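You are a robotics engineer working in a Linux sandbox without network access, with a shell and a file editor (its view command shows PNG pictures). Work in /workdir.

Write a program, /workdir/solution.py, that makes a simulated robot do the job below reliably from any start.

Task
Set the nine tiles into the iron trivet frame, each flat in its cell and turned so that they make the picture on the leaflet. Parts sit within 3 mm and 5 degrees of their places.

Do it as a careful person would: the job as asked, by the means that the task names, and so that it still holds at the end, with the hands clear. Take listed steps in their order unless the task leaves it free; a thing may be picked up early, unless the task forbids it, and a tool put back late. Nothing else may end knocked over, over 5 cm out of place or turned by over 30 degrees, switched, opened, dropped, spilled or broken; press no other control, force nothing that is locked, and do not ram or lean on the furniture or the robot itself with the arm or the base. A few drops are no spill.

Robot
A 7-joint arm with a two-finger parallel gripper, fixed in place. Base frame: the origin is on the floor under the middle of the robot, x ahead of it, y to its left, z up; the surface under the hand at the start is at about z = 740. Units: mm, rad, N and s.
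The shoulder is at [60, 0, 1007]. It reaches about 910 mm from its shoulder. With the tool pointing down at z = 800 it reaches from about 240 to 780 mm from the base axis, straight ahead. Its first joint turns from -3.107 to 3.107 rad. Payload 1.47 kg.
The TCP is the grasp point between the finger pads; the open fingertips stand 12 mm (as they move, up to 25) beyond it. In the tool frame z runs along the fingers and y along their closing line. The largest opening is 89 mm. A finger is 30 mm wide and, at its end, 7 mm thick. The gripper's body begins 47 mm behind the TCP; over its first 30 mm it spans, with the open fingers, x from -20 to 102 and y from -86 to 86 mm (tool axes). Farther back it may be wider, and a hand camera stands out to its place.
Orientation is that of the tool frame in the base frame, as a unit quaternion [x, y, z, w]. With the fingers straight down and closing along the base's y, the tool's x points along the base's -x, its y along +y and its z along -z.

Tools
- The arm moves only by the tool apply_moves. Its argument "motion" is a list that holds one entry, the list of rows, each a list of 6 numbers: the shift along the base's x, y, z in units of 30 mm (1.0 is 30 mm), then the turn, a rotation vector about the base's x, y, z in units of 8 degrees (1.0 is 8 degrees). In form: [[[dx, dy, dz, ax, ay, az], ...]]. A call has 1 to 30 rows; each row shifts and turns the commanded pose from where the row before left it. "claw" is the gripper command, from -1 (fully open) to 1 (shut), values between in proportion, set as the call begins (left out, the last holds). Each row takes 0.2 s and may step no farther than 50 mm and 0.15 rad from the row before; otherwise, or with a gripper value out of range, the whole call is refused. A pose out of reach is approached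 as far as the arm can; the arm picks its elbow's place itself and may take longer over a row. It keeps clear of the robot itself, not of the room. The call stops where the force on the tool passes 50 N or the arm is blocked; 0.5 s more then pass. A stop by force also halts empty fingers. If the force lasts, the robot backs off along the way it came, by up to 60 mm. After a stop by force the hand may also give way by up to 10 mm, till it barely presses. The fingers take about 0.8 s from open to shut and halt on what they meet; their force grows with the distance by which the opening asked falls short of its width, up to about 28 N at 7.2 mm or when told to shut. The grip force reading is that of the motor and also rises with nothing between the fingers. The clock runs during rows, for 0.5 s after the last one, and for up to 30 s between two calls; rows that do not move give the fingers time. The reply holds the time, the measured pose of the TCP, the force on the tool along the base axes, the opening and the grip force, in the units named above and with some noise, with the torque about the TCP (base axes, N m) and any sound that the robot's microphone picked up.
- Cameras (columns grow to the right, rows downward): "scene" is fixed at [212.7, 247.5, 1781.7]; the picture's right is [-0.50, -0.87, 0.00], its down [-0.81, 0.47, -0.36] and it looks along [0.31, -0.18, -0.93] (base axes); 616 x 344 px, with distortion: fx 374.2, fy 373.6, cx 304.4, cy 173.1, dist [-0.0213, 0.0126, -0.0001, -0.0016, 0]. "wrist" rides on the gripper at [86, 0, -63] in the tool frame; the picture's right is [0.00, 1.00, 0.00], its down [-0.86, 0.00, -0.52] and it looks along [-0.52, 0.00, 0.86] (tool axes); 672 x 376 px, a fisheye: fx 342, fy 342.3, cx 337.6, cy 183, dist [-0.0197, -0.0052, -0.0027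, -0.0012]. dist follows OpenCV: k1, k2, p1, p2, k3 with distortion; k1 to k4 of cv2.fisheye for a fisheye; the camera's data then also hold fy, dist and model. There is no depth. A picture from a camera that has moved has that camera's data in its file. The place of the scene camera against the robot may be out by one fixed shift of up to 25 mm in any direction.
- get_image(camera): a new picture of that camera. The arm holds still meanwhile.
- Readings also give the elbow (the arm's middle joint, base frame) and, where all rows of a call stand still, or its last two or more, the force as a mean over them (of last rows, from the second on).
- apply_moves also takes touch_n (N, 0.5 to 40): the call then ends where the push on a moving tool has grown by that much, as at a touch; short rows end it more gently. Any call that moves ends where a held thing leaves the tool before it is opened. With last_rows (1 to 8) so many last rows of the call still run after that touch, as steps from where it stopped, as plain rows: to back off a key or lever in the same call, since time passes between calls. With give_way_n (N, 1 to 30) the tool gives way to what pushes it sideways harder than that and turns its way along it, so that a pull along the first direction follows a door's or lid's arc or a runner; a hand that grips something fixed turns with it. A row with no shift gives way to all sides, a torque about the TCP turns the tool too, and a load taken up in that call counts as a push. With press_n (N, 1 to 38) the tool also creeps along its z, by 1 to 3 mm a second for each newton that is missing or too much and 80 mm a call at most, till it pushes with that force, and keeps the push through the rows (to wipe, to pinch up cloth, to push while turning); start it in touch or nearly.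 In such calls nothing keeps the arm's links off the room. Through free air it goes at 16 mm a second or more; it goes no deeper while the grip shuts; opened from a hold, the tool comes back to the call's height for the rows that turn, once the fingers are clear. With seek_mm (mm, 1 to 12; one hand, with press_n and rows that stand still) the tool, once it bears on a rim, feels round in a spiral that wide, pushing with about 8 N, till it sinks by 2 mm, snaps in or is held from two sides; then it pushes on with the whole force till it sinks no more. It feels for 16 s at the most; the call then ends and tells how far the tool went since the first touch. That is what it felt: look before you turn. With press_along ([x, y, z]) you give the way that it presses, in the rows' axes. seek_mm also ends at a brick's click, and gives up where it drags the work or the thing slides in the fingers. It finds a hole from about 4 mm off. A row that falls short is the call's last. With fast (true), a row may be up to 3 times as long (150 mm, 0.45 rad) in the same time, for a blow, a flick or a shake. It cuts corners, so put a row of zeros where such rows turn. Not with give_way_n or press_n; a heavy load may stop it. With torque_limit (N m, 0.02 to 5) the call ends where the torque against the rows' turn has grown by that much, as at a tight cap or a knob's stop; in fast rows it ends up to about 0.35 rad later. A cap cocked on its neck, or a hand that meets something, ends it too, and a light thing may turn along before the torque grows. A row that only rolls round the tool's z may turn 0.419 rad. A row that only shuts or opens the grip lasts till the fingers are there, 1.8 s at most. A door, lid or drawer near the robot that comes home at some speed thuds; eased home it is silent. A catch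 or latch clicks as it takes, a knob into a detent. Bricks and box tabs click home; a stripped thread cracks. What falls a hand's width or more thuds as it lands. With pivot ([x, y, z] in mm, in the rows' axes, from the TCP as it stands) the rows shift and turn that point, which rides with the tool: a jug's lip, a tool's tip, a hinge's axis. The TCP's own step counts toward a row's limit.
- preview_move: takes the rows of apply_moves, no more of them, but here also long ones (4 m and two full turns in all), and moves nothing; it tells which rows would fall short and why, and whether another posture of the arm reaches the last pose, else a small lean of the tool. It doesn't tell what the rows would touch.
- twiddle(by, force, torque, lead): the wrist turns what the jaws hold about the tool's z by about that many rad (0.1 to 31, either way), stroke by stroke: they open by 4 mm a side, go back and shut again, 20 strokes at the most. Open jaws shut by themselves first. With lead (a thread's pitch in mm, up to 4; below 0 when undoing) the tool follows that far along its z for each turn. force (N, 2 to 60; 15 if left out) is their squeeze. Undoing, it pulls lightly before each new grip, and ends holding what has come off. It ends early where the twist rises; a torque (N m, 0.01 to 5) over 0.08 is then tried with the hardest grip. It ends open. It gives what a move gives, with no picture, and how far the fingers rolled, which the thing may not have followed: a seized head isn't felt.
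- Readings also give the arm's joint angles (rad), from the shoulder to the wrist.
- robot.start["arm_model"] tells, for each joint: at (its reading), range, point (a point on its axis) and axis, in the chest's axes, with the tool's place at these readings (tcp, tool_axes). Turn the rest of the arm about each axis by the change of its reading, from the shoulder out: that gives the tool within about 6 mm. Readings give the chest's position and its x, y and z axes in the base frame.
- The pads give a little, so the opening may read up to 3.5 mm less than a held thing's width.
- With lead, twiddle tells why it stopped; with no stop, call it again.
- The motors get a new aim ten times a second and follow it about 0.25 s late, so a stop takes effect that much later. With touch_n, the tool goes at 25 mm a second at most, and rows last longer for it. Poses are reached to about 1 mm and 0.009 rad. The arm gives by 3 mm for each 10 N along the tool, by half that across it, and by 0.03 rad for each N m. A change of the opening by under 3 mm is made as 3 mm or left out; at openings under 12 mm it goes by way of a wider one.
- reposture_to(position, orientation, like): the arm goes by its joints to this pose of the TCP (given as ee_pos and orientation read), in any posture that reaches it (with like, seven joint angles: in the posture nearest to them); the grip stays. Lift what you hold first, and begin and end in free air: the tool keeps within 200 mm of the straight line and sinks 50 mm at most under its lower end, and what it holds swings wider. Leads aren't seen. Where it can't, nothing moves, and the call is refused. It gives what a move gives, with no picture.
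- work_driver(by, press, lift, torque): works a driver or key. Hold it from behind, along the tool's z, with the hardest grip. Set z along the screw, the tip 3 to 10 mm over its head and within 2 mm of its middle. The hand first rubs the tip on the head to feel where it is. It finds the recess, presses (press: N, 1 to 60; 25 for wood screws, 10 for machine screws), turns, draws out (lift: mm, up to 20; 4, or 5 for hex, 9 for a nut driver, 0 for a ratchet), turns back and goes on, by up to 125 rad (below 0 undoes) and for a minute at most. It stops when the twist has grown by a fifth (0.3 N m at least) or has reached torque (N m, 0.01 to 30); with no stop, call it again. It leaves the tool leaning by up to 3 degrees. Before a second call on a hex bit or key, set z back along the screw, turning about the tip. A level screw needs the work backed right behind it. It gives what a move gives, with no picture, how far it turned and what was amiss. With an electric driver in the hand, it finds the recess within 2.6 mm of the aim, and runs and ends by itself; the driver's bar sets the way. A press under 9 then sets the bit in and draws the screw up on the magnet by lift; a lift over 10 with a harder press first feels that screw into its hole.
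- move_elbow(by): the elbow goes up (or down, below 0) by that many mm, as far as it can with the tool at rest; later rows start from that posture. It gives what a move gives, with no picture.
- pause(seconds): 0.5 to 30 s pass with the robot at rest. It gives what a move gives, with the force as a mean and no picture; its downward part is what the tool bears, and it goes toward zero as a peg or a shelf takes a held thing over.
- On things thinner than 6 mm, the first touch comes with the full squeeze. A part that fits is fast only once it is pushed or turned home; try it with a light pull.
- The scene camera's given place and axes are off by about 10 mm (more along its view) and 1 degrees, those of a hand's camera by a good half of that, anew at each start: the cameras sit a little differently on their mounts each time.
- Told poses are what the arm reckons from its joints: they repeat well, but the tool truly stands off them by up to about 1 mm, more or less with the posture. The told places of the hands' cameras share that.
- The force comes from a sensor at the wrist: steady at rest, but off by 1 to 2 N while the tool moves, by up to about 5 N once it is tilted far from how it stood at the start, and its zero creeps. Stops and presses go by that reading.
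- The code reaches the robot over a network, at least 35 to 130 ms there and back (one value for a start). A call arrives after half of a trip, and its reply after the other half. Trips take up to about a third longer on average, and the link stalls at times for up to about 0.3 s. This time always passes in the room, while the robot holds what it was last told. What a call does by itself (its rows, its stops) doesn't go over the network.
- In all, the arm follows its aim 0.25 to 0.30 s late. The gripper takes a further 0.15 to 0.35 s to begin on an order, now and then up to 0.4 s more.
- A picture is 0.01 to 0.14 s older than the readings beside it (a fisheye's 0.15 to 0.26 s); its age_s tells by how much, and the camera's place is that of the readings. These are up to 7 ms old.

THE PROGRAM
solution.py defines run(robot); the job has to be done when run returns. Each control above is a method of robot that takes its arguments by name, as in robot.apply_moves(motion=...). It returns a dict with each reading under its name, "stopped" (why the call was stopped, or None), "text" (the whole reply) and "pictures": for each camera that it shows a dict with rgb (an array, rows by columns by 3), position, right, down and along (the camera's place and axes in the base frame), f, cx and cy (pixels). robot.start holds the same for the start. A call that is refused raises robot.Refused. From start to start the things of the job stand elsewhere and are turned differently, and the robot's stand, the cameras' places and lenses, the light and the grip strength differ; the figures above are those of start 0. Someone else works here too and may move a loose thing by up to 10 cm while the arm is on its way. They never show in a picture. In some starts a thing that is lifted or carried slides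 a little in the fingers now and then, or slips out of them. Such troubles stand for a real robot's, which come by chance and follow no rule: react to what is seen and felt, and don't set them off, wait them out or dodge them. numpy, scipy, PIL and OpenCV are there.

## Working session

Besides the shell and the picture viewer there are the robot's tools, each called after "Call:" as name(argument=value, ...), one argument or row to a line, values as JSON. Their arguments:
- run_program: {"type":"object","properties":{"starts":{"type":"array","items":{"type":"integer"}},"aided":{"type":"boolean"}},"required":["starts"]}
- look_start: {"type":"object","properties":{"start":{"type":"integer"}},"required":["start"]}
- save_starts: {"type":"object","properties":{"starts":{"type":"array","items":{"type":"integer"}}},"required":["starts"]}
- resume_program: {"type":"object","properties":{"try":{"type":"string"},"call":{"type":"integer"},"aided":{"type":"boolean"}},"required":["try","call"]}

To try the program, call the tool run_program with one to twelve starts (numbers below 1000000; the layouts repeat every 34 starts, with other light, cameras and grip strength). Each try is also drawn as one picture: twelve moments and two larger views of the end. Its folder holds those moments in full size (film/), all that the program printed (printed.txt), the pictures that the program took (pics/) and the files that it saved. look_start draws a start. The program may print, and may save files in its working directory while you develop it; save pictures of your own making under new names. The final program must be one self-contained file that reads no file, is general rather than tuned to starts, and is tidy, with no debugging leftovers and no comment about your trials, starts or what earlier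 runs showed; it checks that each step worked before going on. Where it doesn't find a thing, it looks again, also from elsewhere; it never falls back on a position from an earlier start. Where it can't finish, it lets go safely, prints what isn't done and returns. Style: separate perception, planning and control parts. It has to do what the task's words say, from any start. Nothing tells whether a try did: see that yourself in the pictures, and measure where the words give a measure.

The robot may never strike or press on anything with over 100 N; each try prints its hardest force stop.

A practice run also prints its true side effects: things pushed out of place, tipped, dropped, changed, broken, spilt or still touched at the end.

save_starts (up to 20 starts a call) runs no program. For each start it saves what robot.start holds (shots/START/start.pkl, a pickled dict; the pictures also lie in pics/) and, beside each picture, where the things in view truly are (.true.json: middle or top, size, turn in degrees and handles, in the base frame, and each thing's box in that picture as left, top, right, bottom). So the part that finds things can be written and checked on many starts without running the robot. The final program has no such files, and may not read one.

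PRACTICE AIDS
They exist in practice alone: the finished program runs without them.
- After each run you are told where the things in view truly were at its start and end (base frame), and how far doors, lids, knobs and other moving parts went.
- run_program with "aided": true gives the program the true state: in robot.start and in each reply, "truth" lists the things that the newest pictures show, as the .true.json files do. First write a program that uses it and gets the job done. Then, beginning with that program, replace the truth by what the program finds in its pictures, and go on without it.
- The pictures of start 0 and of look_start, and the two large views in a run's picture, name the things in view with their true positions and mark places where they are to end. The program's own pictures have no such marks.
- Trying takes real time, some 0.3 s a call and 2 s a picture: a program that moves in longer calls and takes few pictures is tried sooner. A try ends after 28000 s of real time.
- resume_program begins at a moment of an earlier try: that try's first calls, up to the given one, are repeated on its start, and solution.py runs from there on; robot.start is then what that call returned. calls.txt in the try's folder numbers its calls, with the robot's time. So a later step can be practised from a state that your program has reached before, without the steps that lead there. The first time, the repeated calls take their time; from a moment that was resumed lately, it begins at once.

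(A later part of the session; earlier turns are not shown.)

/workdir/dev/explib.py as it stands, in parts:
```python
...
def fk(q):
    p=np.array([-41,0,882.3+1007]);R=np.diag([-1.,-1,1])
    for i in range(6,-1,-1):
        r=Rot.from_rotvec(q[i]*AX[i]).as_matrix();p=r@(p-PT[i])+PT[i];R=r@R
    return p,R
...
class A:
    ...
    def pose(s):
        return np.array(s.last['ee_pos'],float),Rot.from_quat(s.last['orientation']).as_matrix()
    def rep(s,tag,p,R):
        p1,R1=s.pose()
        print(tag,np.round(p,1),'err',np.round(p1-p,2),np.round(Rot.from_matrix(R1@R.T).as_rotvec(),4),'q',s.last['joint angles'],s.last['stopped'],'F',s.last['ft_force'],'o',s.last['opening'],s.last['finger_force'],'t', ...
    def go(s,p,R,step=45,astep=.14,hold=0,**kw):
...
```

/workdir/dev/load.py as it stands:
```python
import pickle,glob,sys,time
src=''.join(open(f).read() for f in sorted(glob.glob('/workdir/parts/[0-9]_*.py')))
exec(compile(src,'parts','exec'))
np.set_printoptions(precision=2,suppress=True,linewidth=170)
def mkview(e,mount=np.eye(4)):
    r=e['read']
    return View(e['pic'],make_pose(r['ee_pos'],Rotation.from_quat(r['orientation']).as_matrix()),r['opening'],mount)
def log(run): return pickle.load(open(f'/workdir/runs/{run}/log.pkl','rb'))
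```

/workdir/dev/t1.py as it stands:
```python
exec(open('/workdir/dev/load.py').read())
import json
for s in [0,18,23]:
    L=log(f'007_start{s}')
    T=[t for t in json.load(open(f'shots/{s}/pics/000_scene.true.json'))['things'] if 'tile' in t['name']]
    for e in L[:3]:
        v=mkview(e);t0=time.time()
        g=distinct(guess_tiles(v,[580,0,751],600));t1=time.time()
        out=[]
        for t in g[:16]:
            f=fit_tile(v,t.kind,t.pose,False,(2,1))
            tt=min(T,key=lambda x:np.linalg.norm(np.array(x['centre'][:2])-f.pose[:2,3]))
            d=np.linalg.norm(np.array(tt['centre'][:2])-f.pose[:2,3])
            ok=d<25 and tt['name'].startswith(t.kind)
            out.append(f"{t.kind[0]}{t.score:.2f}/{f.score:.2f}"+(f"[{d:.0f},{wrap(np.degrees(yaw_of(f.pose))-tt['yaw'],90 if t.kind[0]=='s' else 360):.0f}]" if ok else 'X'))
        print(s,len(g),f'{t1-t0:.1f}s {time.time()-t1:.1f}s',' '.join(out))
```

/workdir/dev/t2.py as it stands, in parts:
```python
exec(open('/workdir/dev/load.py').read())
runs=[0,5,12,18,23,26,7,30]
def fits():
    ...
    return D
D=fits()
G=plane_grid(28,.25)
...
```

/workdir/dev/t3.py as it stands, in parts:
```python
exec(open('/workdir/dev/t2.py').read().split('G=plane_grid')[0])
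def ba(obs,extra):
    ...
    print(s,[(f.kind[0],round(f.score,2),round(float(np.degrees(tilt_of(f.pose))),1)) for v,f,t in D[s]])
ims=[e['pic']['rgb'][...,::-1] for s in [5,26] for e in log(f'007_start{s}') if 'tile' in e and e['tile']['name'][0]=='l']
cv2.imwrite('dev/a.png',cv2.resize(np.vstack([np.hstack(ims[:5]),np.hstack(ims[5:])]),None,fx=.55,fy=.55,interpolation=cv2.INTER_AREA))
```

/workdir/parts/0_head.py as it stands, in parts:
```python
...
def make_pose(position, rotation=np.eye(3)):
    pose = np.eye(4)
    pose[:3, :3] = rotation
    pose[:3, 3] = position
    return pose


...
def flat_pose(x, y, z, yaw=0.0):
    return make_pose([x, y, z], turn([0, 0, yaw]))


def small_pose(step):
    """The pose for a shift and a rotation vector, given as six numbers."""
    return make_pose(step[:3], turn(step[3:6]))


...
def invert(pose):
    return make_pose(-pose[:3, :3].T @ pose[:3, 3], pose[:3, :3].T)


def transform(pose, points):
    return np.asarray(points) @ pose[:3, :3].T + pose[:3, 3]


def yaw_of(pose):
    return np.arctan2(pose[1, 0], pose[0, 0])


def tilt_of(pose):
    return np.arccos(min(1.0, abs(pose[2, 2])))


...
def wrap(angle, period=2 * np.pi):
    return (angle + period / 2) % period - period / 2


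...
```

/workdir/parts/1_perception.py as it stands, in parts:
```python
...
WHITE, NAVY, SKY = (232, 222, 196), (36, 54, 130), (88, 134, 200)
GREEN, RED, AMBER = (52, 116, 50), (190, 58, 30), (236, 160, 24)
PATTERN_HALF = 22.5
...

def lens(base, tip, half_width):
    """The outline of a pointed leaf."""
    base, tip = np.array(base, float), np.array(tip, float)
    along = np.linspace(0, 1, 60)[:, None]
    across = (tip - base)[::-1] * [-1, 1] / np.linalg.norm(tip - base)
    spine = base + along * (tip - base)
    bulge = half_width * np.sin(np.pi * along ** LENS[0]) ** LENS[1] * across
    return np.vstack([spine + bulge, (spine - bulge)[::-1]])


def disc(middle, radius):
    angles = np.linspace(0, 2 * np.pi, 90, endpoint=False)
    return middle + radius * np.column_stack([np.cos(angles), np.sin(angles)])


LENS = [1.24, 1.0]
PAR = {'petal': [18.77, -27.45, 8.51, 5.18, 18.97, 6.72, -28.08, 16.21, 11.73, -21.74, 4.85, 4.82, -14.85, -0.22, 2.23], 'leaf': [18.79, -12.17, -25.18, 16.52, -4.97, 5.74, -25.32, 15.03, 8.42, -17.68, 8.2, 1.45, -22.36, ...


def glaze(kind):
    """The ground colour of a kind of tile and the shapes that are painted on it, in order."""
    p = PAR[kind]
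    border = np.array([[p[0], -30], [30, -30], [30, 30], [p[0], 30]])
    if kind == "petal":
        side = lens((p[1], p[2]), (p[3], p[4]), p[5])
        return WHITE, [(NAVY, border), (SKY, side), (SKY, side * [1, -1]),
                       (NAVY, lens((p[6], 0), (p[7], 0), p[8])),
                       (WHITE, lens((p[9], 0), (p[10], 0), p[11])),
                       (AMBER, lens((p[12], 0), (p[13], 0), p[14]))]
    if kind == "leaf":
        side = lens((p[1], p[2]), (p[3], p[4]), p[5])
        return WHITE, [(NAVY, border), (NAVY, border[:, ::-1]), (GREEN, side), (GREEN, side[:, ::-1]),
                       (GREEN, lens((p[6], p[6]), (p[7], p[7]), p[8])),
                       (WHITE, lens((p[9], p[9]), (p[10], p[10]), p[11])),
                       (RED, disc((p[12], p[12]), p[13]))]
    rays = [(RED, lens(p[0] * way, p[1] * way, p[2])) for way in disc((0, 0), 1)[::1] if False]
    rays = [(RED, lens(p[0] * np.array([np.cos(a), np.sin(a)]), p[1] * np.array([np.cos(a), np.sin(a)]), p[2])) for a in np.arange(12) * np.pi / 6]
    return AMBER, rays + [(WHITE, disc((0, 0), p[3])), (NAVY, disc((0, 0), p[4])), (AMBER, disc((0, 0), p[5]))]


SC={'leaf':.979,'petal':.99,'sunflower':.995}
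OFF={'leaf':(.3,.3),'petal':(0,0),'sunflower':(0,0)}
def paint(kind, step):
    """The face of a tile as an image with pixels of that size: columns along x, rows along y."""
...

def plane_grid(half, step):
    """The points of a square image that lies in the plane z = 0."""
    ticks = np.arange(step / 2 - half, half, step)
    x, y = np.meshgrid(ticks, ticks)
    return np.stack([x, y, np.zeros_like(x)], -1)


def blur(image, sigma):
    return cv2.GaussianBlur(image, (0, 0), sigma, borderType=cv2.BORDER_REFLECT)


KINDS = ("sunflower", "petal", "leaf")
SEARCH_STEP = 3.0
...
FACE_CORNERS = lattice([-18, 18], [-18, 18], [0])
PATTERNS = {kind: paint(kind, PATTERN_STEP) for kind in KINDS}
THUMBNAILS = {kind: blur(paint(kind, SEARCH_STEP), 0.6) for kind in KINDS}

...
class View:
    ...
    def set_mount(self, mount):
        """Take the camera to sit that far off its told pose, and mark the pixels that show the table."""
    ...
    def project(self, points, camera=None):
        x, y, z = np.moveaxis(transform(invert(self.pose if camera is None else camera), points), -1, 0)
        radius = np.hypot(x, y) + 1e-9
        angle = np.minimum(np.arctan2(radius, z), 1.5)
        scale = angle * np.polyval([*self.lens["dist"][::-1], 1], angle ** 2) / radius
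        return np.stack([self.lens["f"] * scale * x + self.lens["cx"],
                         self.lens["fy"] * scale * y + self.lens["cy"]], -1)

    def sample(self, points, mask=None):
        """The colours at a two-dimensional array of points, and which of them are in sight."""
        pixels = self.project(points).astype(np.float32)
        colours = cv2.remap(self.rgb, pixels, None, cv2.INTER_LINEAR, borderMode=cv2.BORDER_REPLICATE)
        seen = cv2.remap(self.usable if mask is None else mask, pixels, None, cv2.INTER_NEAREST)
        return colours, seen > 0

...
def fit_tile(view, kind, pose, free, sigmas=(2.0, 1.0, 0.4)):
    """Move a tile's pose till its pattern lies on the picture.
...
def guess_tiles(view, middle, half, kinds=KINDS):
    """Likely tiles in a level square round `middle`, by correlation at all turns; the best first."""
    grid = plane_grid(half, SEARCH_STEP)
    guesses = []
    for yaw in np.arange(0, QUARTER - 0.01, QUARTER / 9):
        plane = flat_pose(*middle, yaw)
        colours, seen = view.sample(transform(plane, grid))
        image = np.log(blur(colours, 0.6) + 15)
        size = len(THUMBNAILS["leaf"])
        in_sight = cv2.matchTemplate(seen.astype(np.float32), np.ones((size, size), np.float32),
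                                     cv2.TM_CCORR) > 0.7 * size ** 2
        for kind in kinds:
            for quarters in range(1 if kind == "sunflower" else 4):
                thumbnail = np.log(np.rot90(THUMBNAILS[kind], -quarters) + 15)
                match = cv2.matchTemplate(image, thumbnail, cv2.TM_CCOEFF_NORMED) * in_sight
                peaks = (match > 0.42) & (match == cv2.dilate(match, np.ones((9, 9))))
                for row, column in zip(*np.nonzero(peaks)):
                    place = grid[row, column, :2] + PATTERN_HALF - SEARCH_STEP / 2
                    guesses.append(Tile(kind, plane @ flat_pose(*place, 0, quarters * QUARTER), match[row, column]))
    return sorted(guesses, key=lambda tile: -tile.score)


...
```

View /workdir/dev/a.png

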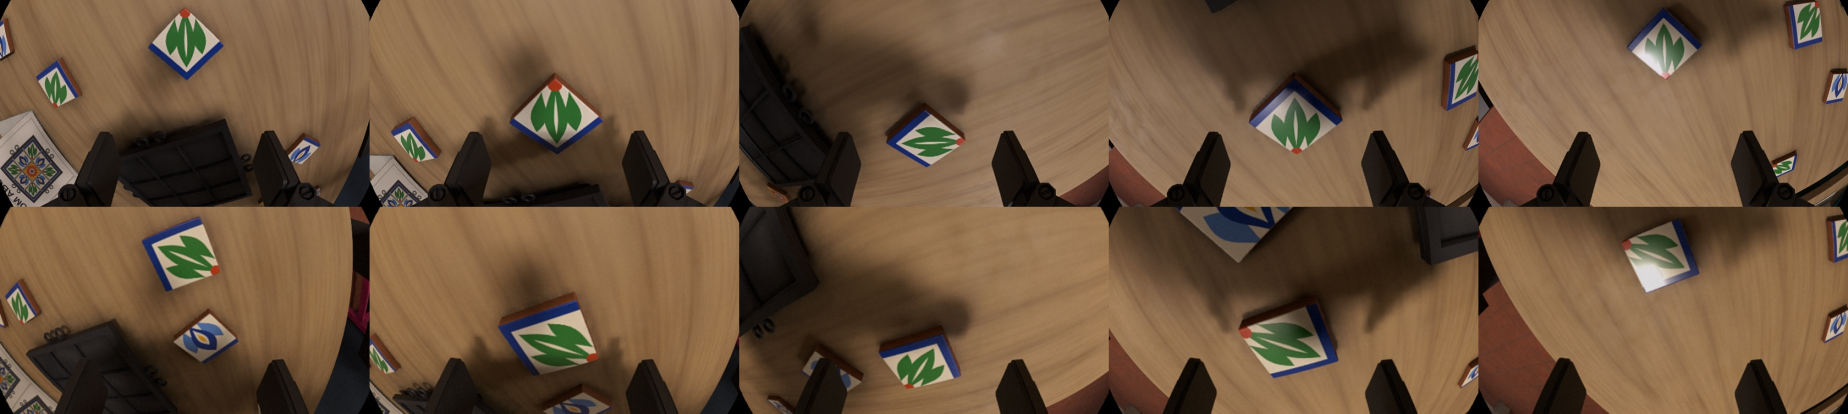

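```bash
cd /workdir; python3 - <<'E'
s=open('parts/1_perception.py').read()
s=s.replace("""THUMBNAILS = {kind: blur(paint(kind, SEARCH_STEP), 0.6) for kind in KINDS}""","""

def contrasts(image):
    \"\"\"A coarse image with its contrast evened out, so that shade and glare matter little.\"\"\"
    detail = blur(image, 0.6) - blur(image, 2.5)
    return detail / np.sqrt(blur((detail ** 2).sum(-1), 2.5) + 40)[..., None]


THUMBNAILS = {kind: contrasts(paint(kind, SEARCH_STEP)) for kind in KINDS}""")
s=s.replace("image = np.log(blur(colours, 0.6) + 15)","image = contrasts(colours)")
s=s.replace("thumbnail = np.log(np.rot90(THUMBNAILS[kind], -quarters) + 15)","thumbnail = np.ascontiguousarray(np.rot90(THUMBNAILS[kind], -quarters))")
s=s.replace("match > 0.42","match > 0.35")
open('parts/1_perception.py','w').write(s)
E
python3 dev/t1.py | cut -c1-250
cat > dev/t4.py <<'E'
exec(open('/workdir/dev/t2.py').read().split('D=fits()')[0])
def ba(obs):
    keys=sorted({tuple(t['centre']) for v,f,t in obs})
    T0={tuple(t['centre']):np.r_[t['centre'][:2],np.radians(t['yaw']+90)] for v,f,t in obs}
    px=[v.project(transform(f.pose,FACE_CORNERS)) for v,f,t in obs]
    def F(x):
        M=small_pose(x[:6]);r=[]
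        for (v,f,t),p in zip(obs,px):
            i=keys.index(tuple(t['centre']));a=x[6+4*i:10+4*i]
            r.append((v.project(transform(flat_pose(a[0],a[1],751,a[2]),FACE_CORNERS*(1+a[3])),v.told@M)-p).ravel())
        return np.concatenate(r)
    R=least_squares(F,np.r_[np.zeros(6),np.concatenate([np.r_[T0[k],0] for k in keys])],x_scale='jac')
    return small_pose(R.x[:6]),{k:R.x[6+4*i:10+4*i] for i,k in enumerate(keys)},R.fun.std()
G=plane_grid(28,.25)
for k in KINDS:
    p=np.array(PAR[k]);
x=None
for rnd in range(3):
    D=fits();ims={k:[] for k in KINDS};sc={k:[] for k in KINDS};tl={k:[] for k in KINDS};rm=[];dd=[]
    for s in D:
        M,P,rms=ba([o for o in D[s] if o[1].score>.9]);rm.append(rms)
        for v,f,t in D[s]:
            a=P[tuple(t['centre'])];sc[f.kind].append(a[3]);dd.append((s,f.kind,a[:2]-t['centre'][:2],a[2]))
            tl[f.kind].append(np.degrees(tilt_of(v.told@M@invert(v.told)@f.pose)))
            v.set_mount(M);g=fit_tile(v,f.kind,flat_pose(a[0],a[1],751,a[2]),False,(1,.4))
            if f.score>.96:
                c=v.sample(transform(g.pose,G))[0];ims[f.kind].append(c/c[20:-20,20:-20].mean((0,1))*PATTERNS[f.kind].mean((0,1)))
    print('rms',np.round(rm,2),'scale',{k:round(100*np.mean(sc[k]),2) for k in KINDS},'tilt',{k:(np.mean(tl[k]).round(2),np.max(tl[k]).round(2)) for k in KINDS})
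    avg={k:np.mean(ims[k],0) for k in KINDS}
    def resid(k):
        a=avg[k][22:-22,22:-22];m=blur(paint(k,.25),1.3)
        A=np.c_[m.reshape(-1,3),np.ones(m.size//3)];B=a.reshape(-1,3)@[.3,.59,.11]
        r=(B-A@np.linalg.lstsq(A,B,rcond=None)[0]).reshape(a.shape[:2]).astype(np.float32)
        return (r-blur(r,12)).ravel()
    if x is None:
        for k in KINDS:
            p=np.array(PAR[k]);
            if k=='leaf': p[[0,1,2,3,4,6,7,9,10,12]]+=.3
            PAR[k][:]=p*SC[k];SC[k]=1;OFF[k]=(0,0)
    x=np.r_[LENS,PAR['petal'],PAR['leaf'],PAR['sunflower']]
    def setp(x):
        LENS[:]=x[:2];PAR['petal'][:]=x[2:17];PAR['leaf'][:]=x[17:31];PAR['sunflower'][:]=x[31:]
    def F(x):
        setp(x);return np.concatenate([resid(k) for k in KINDS])
    h=np.r_[.03,.03,[.15]*(len(x)-2)]
    for it in range(4):
        r=F(x);J=np.array([(F(x+np.eye(len(x))[i]*h[i])-F(x-np.eye(len(x))[i]*h[i]))/2/h[i] for i in range(len(x))]).T
        x=x-np.linalg.solve(J.T@J+np.eye(len(x))*1e3,J.T@r)
    setp(x)
    for k in KINDS: PATTERNS[k]=paint(k,.5)
print(r.std(),np.round(LENS,3),{k:np.round(v,2).tolist() for k,v in PAR.items()})
for k in KINDS:
    a=avg[k]
    def edge(p,lo,hi):
        g=np.linalg.norm(np.diff(p,axis=0),axis=1)[lo:hi];i=g.argmax();j=np.arange(max(i-3,0),min(i+4,len(g)));w=g[j]**2;return ((j*w).sum()/w.sum()+lo+1)*.25-28
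    px=a[16:30].mean(0)+a[186:200].mean(0);py=a[:,150:180].mean(1)
    print(k,np.round([edge(px,2,20),edge(px,204,222),edge(py,2,20),edge(py,204,222)],2))
E
python3 dev/t4.py
```

```text
0 264 1.8s 0.6s p0.90/0.99[5,90] l0.89/0.99[13,91] p0.87/0.96[17,90] l0.87/0.99[6,90] s0.84/0.92[19,0] l0.84/0.99[4,90] l0.84/0.99[5,90] p0.53/0.45X p0.52/0.42X p0.51/0.38X l0.51/0.21X p0.50/0.37X p0.50/0.35X p0.50/0.35X l0.50/0.39X p0.50/0.52X
0 328 1.9s 0.5s p0.92/0.98[6,91] p0.90/0.98[8,90] p0.90/0.97[10,90] s0.88/0.99[12,0] l0.88/0.99[7,90] p0.88/0.97[6,90] l0.86/0.99[7,90] l0.82/0.99[5,90] l0.81/0.99[3,90] p0.53/0.24X p0.51/0.08X l0.51/0.12X p0.50/0.50X l0.50/0.05X p0.49/0.41X l0.49/0.
0 277 1.8s 0.5s p0.92/0.98[7,90] l0.90/0.99[5,91] l0.89/0.97[6,90] s0.88/0.99[9,0] p0.84/0.98[2,90] l0.83/0.95[7,90] l0.81/0.99[5,90] p0.78/0.96[7,90] l0.56/0.53X p0.55/0.40X l0.55/0.21X p0.55/0.46X l0.54/0.33X l0.52/0.48X p0.52/0.40X p0.52/0.39X
18 268 1.7s 0.5s l0.96/0.99[4,90] p0.91/0.98[8,91] l0.89/0.97[8,91] s0.88/0.96[13,0] p0.87/0.97[12,91] p0.87/0.96[14,91] p0.86/0.98[5,91] l0.54/0.14X p0.54/0.36X p0.53/0.39X p0.53/0.46X p0.52/0.37X p0.51/0.46X p0.51/0.36X l0.49/0.38X l0.49/0.46X
18 315 1.8s 0.6s l0.92/0.99[4,90] p0.88/0.98[9,91] p0.88/0.97[8,90] p0.87/0.98[7,91] s0.54/0.80[9,30] l0.54/0.44X p0.53/0.44X p0.53/0.43X p0.52/0.51X p0.51/0.49X p0.51/0.42X p0.50/0.42X p0.50/0.39X l0.50/0.56X p0.49/0.26X p0.49/0.35X
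18 263 1.7s 0.5s l0.92/0.98[8,90] p0.91/0.99[5,91] p0.90/0.96[13,90] l0.87/0.97[11,90] p0.87/0.98[7,91] s0.86/0.98[8,0] p0.85/0.97[11,91] l0.55/0.44X p0.52/0.32X l0.52/0.26X p0.51/0.30X p0.51/0.41X l0.48/0.37X p0.48/0.40X p0.48/0.40X p0.48/0.42X
23 279 1.8s 0.5s p0.90/0.98[4,89] p0.86/0.97[6,90] p0.86/0.96[10,90] s0.85/0.98[5,0] l0.84/0.98[7,90] p0.84/0.95[13,90] l0.79/0.98[6,90] l0.75/0.89[15,89] l0.56/0.50X p0.54/0.30X p0.54/0.49X p0.53/0.40X p0.53/0.36X p0.52/0.49X l0.52/0.37X p0.52/0.34X
23 341 2.0s 0.6s l0.92/0.98[1,91] p0.92/0.96[3,90] p0.90/0.97[10,90] p0.88/0.97[12,90] l0.88/0.98[16,90] s0.87/0.98[7,0] l0.86/0.96[14,90] l0.84/0.98[6,90] p0.66/0.80[7,90] p0.56/0.35X l0.54/0.45X l0.54/0.39X p0.53/0.42X p0.52/0.29X p0.52/0.37X p0.52
23 284 2.0s 0.5s p0.91/0.96[10,90] p0.89/0.97[6,90] l0.88/0.98[12,90] l0.86/0.98[3,90] p0.86/0.95[13,90] s0.85/0.97[9,0] p0.85/0.97[4,89] l0.84/0.99[8,90] p0.54/0.30X p0.54/0.18X l0.53/0.43X p0.52/0.36X p0.52/0.35X p0.51/0.37X p0.50/0.45X p0.49/0.40X
rms [0.55 0.37 0.72 0.4  0.52 0.66 0.59 0.67] scale {'sunflower': np.float64(-0.52), 'petal': np.float64(-0.27), 'leaf': np.float64(-0.68)} tilt {'sunflower': (np.float64(0.26), np.float64(0.54)), 'petal': (np.float64(3.26), np.float64(8.42)), 'leaf': (np.float64(0.61), np.float64(3.24))}
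rms [0.39 0.23 0.63 0.25 0.33 0.45 0.44 0.59] scale {'sunflower': np.float64(0.06), 'petal': np.float64(0.07), 'leaf': np.float64(0.07)} tilt {'sunflower': (np.float64(0.26), np.float64(0.56)), 'petal': (np.float64(0.52), np.float64(3.51)), 'leaf': (np.float64(0.45), np.float64(2.6))}
rms [0.39 0.23 0.63 0.25 0.33 0.45 0.44 0.59] scale {'sunflower': np.float64(0.02), 'petal': np.float64(0.03), 'leaf': np.float64(0.0)} tilt {'sunflower': (np.float64(0.26), np.float64(0.56)), 'petal': (np.float64(0.47), np.float64(3.35)), 'leaf': (np.float64(0.45), np.float64(2.54))}
3.0615258 [1.24 1.01] {'petal': [18.7, -27.73, 8.28, 5.03, 18.48, 6.56, -28.34, 16.12, 11.43, -21.98, 4.7, 4.7, -15.03, -0.38, 2.06], 'leaf': [18.6, -11.58, -24.18, 16.44, -4.43, 5.57, -24.49, 15.08, 8.16, -17.18, 8.43, 1.41, -21.42, 4.38], 'sunflower': [6.61, 23.87, 3.93, 9.61, 6.56, 2.65]}
sunflower [-24.62  24.79 -24.8   24.69]
petal [-24.66  24.92 -24.82  24.72]
leaf [-24.11  24.89 -24.73  24.73]
```

```bash
cd /workdir; python3 - <<'E'
s=open('parts/1_perception.py').read()
i=s.index('def lens(');j=s.index('def plane_grid')
s=s[:i]+'''def lens(base, tip, half_width):
    """The outline of a pointed leaf."""
    base, tip = np.array(base, float), np.array(tip, float)
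    along = np.linspace(0, 1, 60)[:, None]
    across = (tip - base)[::-1] * [-1, 1] / np.linalg.norm(tip - base)
    spine = base + along * (tip - base)
    bulge = half_width * np.sin(np.pi * along ** 1.24) * across
    return np.vstack([spine + bulge, (spine - bulge)[::-1]])


def compass(count):
    """That many unit vectors, evenly spread."""
    angles = np.linspace(0, 2 * np.pi, count, endpoint=False)
    return np.column_stack([np.cos(angles), np.sin(angles)])


def glaze(kind):
    """The ground colour of a kind of tile and the shapes that are painted on it, in order."""
    border = np.array([[18.6, -30], [30, -30], [30, 30], [18.6, 30]])
    circle = compass(90)
    if kind == "petal":
        side = lens((-27.83, 8.28), (4.93, 18.48), 6.56)
        return WHITE, [(NAVY, border), (SKY, side), (SKY, side * [1, -1]),
                       (NAVY, lens((-28.44, 0), (16.02, 0), 11.43)),
                       (WHITE, lens((-22.08, 0), (4.6, 0), 4.7)),
                       (AMBER, lens((-15.13, 0), (-0.48, 0), 2.06))]
    if kind == "leaf":
        side = lens((-11.58, -24.18), (16.44, -4.43), 5.57)
        return WHITE, [(NAVY, border), (NAVY, border[:, ::-1]), (GREEN, side), (GREEN, side[:, ::-1]),
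                       (GREEN, lens((-24.49, -24.49), (15.08, 15.08), 8.16)),
                       (WHITE, lens((-17.18, -17.18), (8.43, 8.43), 1.41)),
                       (RED, 4.38 * circle - 21.42)]
    rays = [(RED, lens(6.61 * way, 23.87 * way, 3.93)) for way in compass(12)]
    return AMBER, rays + [(WHITE, 9.61 * circle), (NAVY, 6.56 * circle), (AMBER, 2.65 * circle)]


def paint(kind, step):
    """The face of a tile as an image with pixels of that size: columns along x, rows along y."""
    fine, (ground, shapes) = 20, glaze(kind)
    image = np.full((int(2 * PATTERN_HALF * fine),) * 2 + (3,), ground, np.uint8)
    for colour, outline in shapes:
        corners = np.round(((outline + PATTERN_HALF) * fine - 0.5) * 16).astype(np.int32)
        cv2.fillPoly(image, [corners], colour, shift=4)
    size = round(2 * PATTERN_HALF / step)
    return cv2.resize(image.astype(np.float32), (size, size), interpolation=cv2.INTER_AREA)


'''+s[j:]
open('parts/1_perception.py','w').write(s)
E
cat > dev/t5.py <<'E'
exec(open('/workdir/dev/load.py').read())
sys.path.insert(0,'dev');from explib import fk
for s in [0,5,12,18,26,30]:
    obs=[]
    for e in log(f'007_start{s}'):
        if 'tile' not in e: continue
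        t=e['tile'];k=t['name'].split()[0];v=mkview(e);v.q=np.array(e['read']['joint angles'])
        p=flat_pose(*t['centre'][:2],751,np.radians(t['yaw']+90))
        g=guess_tiles(v,p[:3,3],50,[k])
        q=g[0].pose@flat_pose(0,0,0,round(wrap(yaw_of(p)-yaw_of(g[0].pose))/QUARTER)*QUARTER)
        f=fit_tile(v,k,q,True)
        if f.score>.96: obs.append((v,f,t))
    keys=sorted({tuple(t['centre']) for v,f,t in obs})
    T0={tuple(t['centre']):np.r_[t['centre'][:2],np.radians(t['yaw']+90)] for v,f,t in obs}
    px=[v.project(transform(f.pose,FACE_CORNERS)) for v,f,t in obs]
    for v,f,t in obs:
        b=make_pose(*fk(v.q));v.J=[]
        for i in range(7):
            d=make_pose(*fk(v.q+1e-4*np.eye(7)[i]))@invert(b);v.J.append((d-np.eye(4))/1e-4)
        v.J=np.array(v.J)
    for mode in ['','lens','joint']:
        def F(x):
            M=small_pose(x[:6]);r=[]
            for (v,f,t),p in zip(obs,px):
                i=keys.index(tuple(t['centre']));a=x[17+3*i:20+3*i]
                C=(np.eye(4)+np.tensordot(x[10:17]*.002,v.J,1))@v.told@M
                q=v.project(transform(flat_pose(a[0],a[1],751,a[2]),FACE_CORNERS),C)
                c=np.array([v.lens['cx'],v.lens['cy']]);rr=(((q-c)/342)**2).sum(1)[:,None]
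                r.append(((q-c)*(1+x[6]*.01+x[7]*.01*rr)+c+x[8:10]-p).ravel())
            return np.r_[np.concatenate(r),x[6:10]*(.1 if mode=='lens' else 1e3),x[10:17]*(.3 if mode=='joint' else 1e3)]
        R=least_squares(F,np.r_[np.zeros(17),np.concatenate([T0[k] for k in keys])],x_scale='jac');x=R.x
        print(s,mode,'%.2f'%R.fun[:-11].std(),x[:3],np.degrees(x[3:6]),x[6:10] if mode=='lens' else x[10:17]*2 if mode else '',np.array([x[17+3*i:19+3*i]-k[:2] for i,k in enumerate(keys)]).ravel() if mode!='lens' else '')
E
python3 dev/t5.py
```

```text
0  0.40 [-1.73  3.65  8.29] [ 0.23  1.11 -0.27]  [-0.04  1.12  1.51  0.61]
0 lens 0.40 [-1.69  3.64  8.18] [ 0.32  0.5  -0.29] [ 0.16 -0.75 -3.45 -0.6 ] 
0 joint 0.35 [-0.74  3.27  8.6 ] [ 0.2   0.73 -0.08] [ 0.05 -1.98 -4.15  0.66 -0.17  1.82  0.13] [-2.01  0.05  0.18 -1.36]
5  0.22 [-0.14  3.52 -3.11] [-0.64 -0.21  0.57]  [1.38 1.22 0.98 1.33 1.14 0.76]
5 lens 0.22 [-0.12  3.5  -3.14] [-0.49 -0.38  0.56] [ 0.09 -0.72 -1.   -0.93] 
5 joint 0.20 [ 0.07  3.31 -2.85] [-0.62 -0.28  0.65] [ 0.   -0.84 -1.36  0.08 -1.07 -1.55 -0.06] [ 2.28  1.24  1.87  0.96  1.41 -0.21]
12  0.63 [3.47 4.09 4.41] [ 0.76  0.81 -0.26]  [1.08 1.4  0.73 0.75 0.29 1.54]
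12 lens 0.63 [3.47 4.07 5.63] [ 0.69  0.57 -0.26] [-0.8   0.24 -1.46  0.36] 
12 joint 0.43 [4.66 2.97 6.07] [ 0.73  0.39 -0.18] [-0.28 -8.03 -1.74  5.79  5.88 -0.74  0.03] [ 0.49  0.61  0.04  0.31 -0.46  1.15]
18  0.25 [-6.44 -0.76 -7.44] [-0.75  0.45  0.39]  [-0.15  1.06  0.37  1.31  0.49  1.29]
18 lens 0.24 [-6.35 -0.72 -5.98] [-0.73  0.14  0.39] [-0.85 -0.27 -1.6  -0.11] 
18 joint 0.24 [-6.25 -0.78 -7.45] [-0.75  0.38  0.42] [ 0.01 -0.39 -1.12  0.43  0.21  0.24 -0.09] [-0.59  0.89  0.46  0.74  0.15  0.86]
26  0.41 [ 1.2  -2.31 15.36] [ 0.45  0.52 -0.41]  [ 1.61 -1.24  2.13 -1.26]
26 lens 0.40 [ 1.23 -2.29 14.85] [ 0.71  0.12 -0.41] [ 0.53 -1.46 -2.26 -1.48] 
26 joint 0.39 [ 1.68 -3.14 16.2 ] [ 0.39  0.3  -0.39] [-0.02 -2.15 -1.17 -0.73 -0.56  2.61  0.28] [ 1.44 -2.09  2.14 -2.1 ]
30  0.60 [-5.36  2.88  1.68] [-0.66  0.24  0.85]  [ 0.05  0.84  0.57  0.2   0.28 -0.1 ]
30 lens 0.59 [-5.37  2.87  0.  ] [-0.62 -0.16  0.84] [ 1.17 -1.17 -2.37 -0.21] 
30 joint 0.44 [-4.87  2.55  2.28] [-0.53  0.05  0.97] [ 0.13  1.4  -2.03 -4.43  0.31 -5.52 -0.36] [ 3.4  -0.93  4.33  0.56  3.51  1.25]
```

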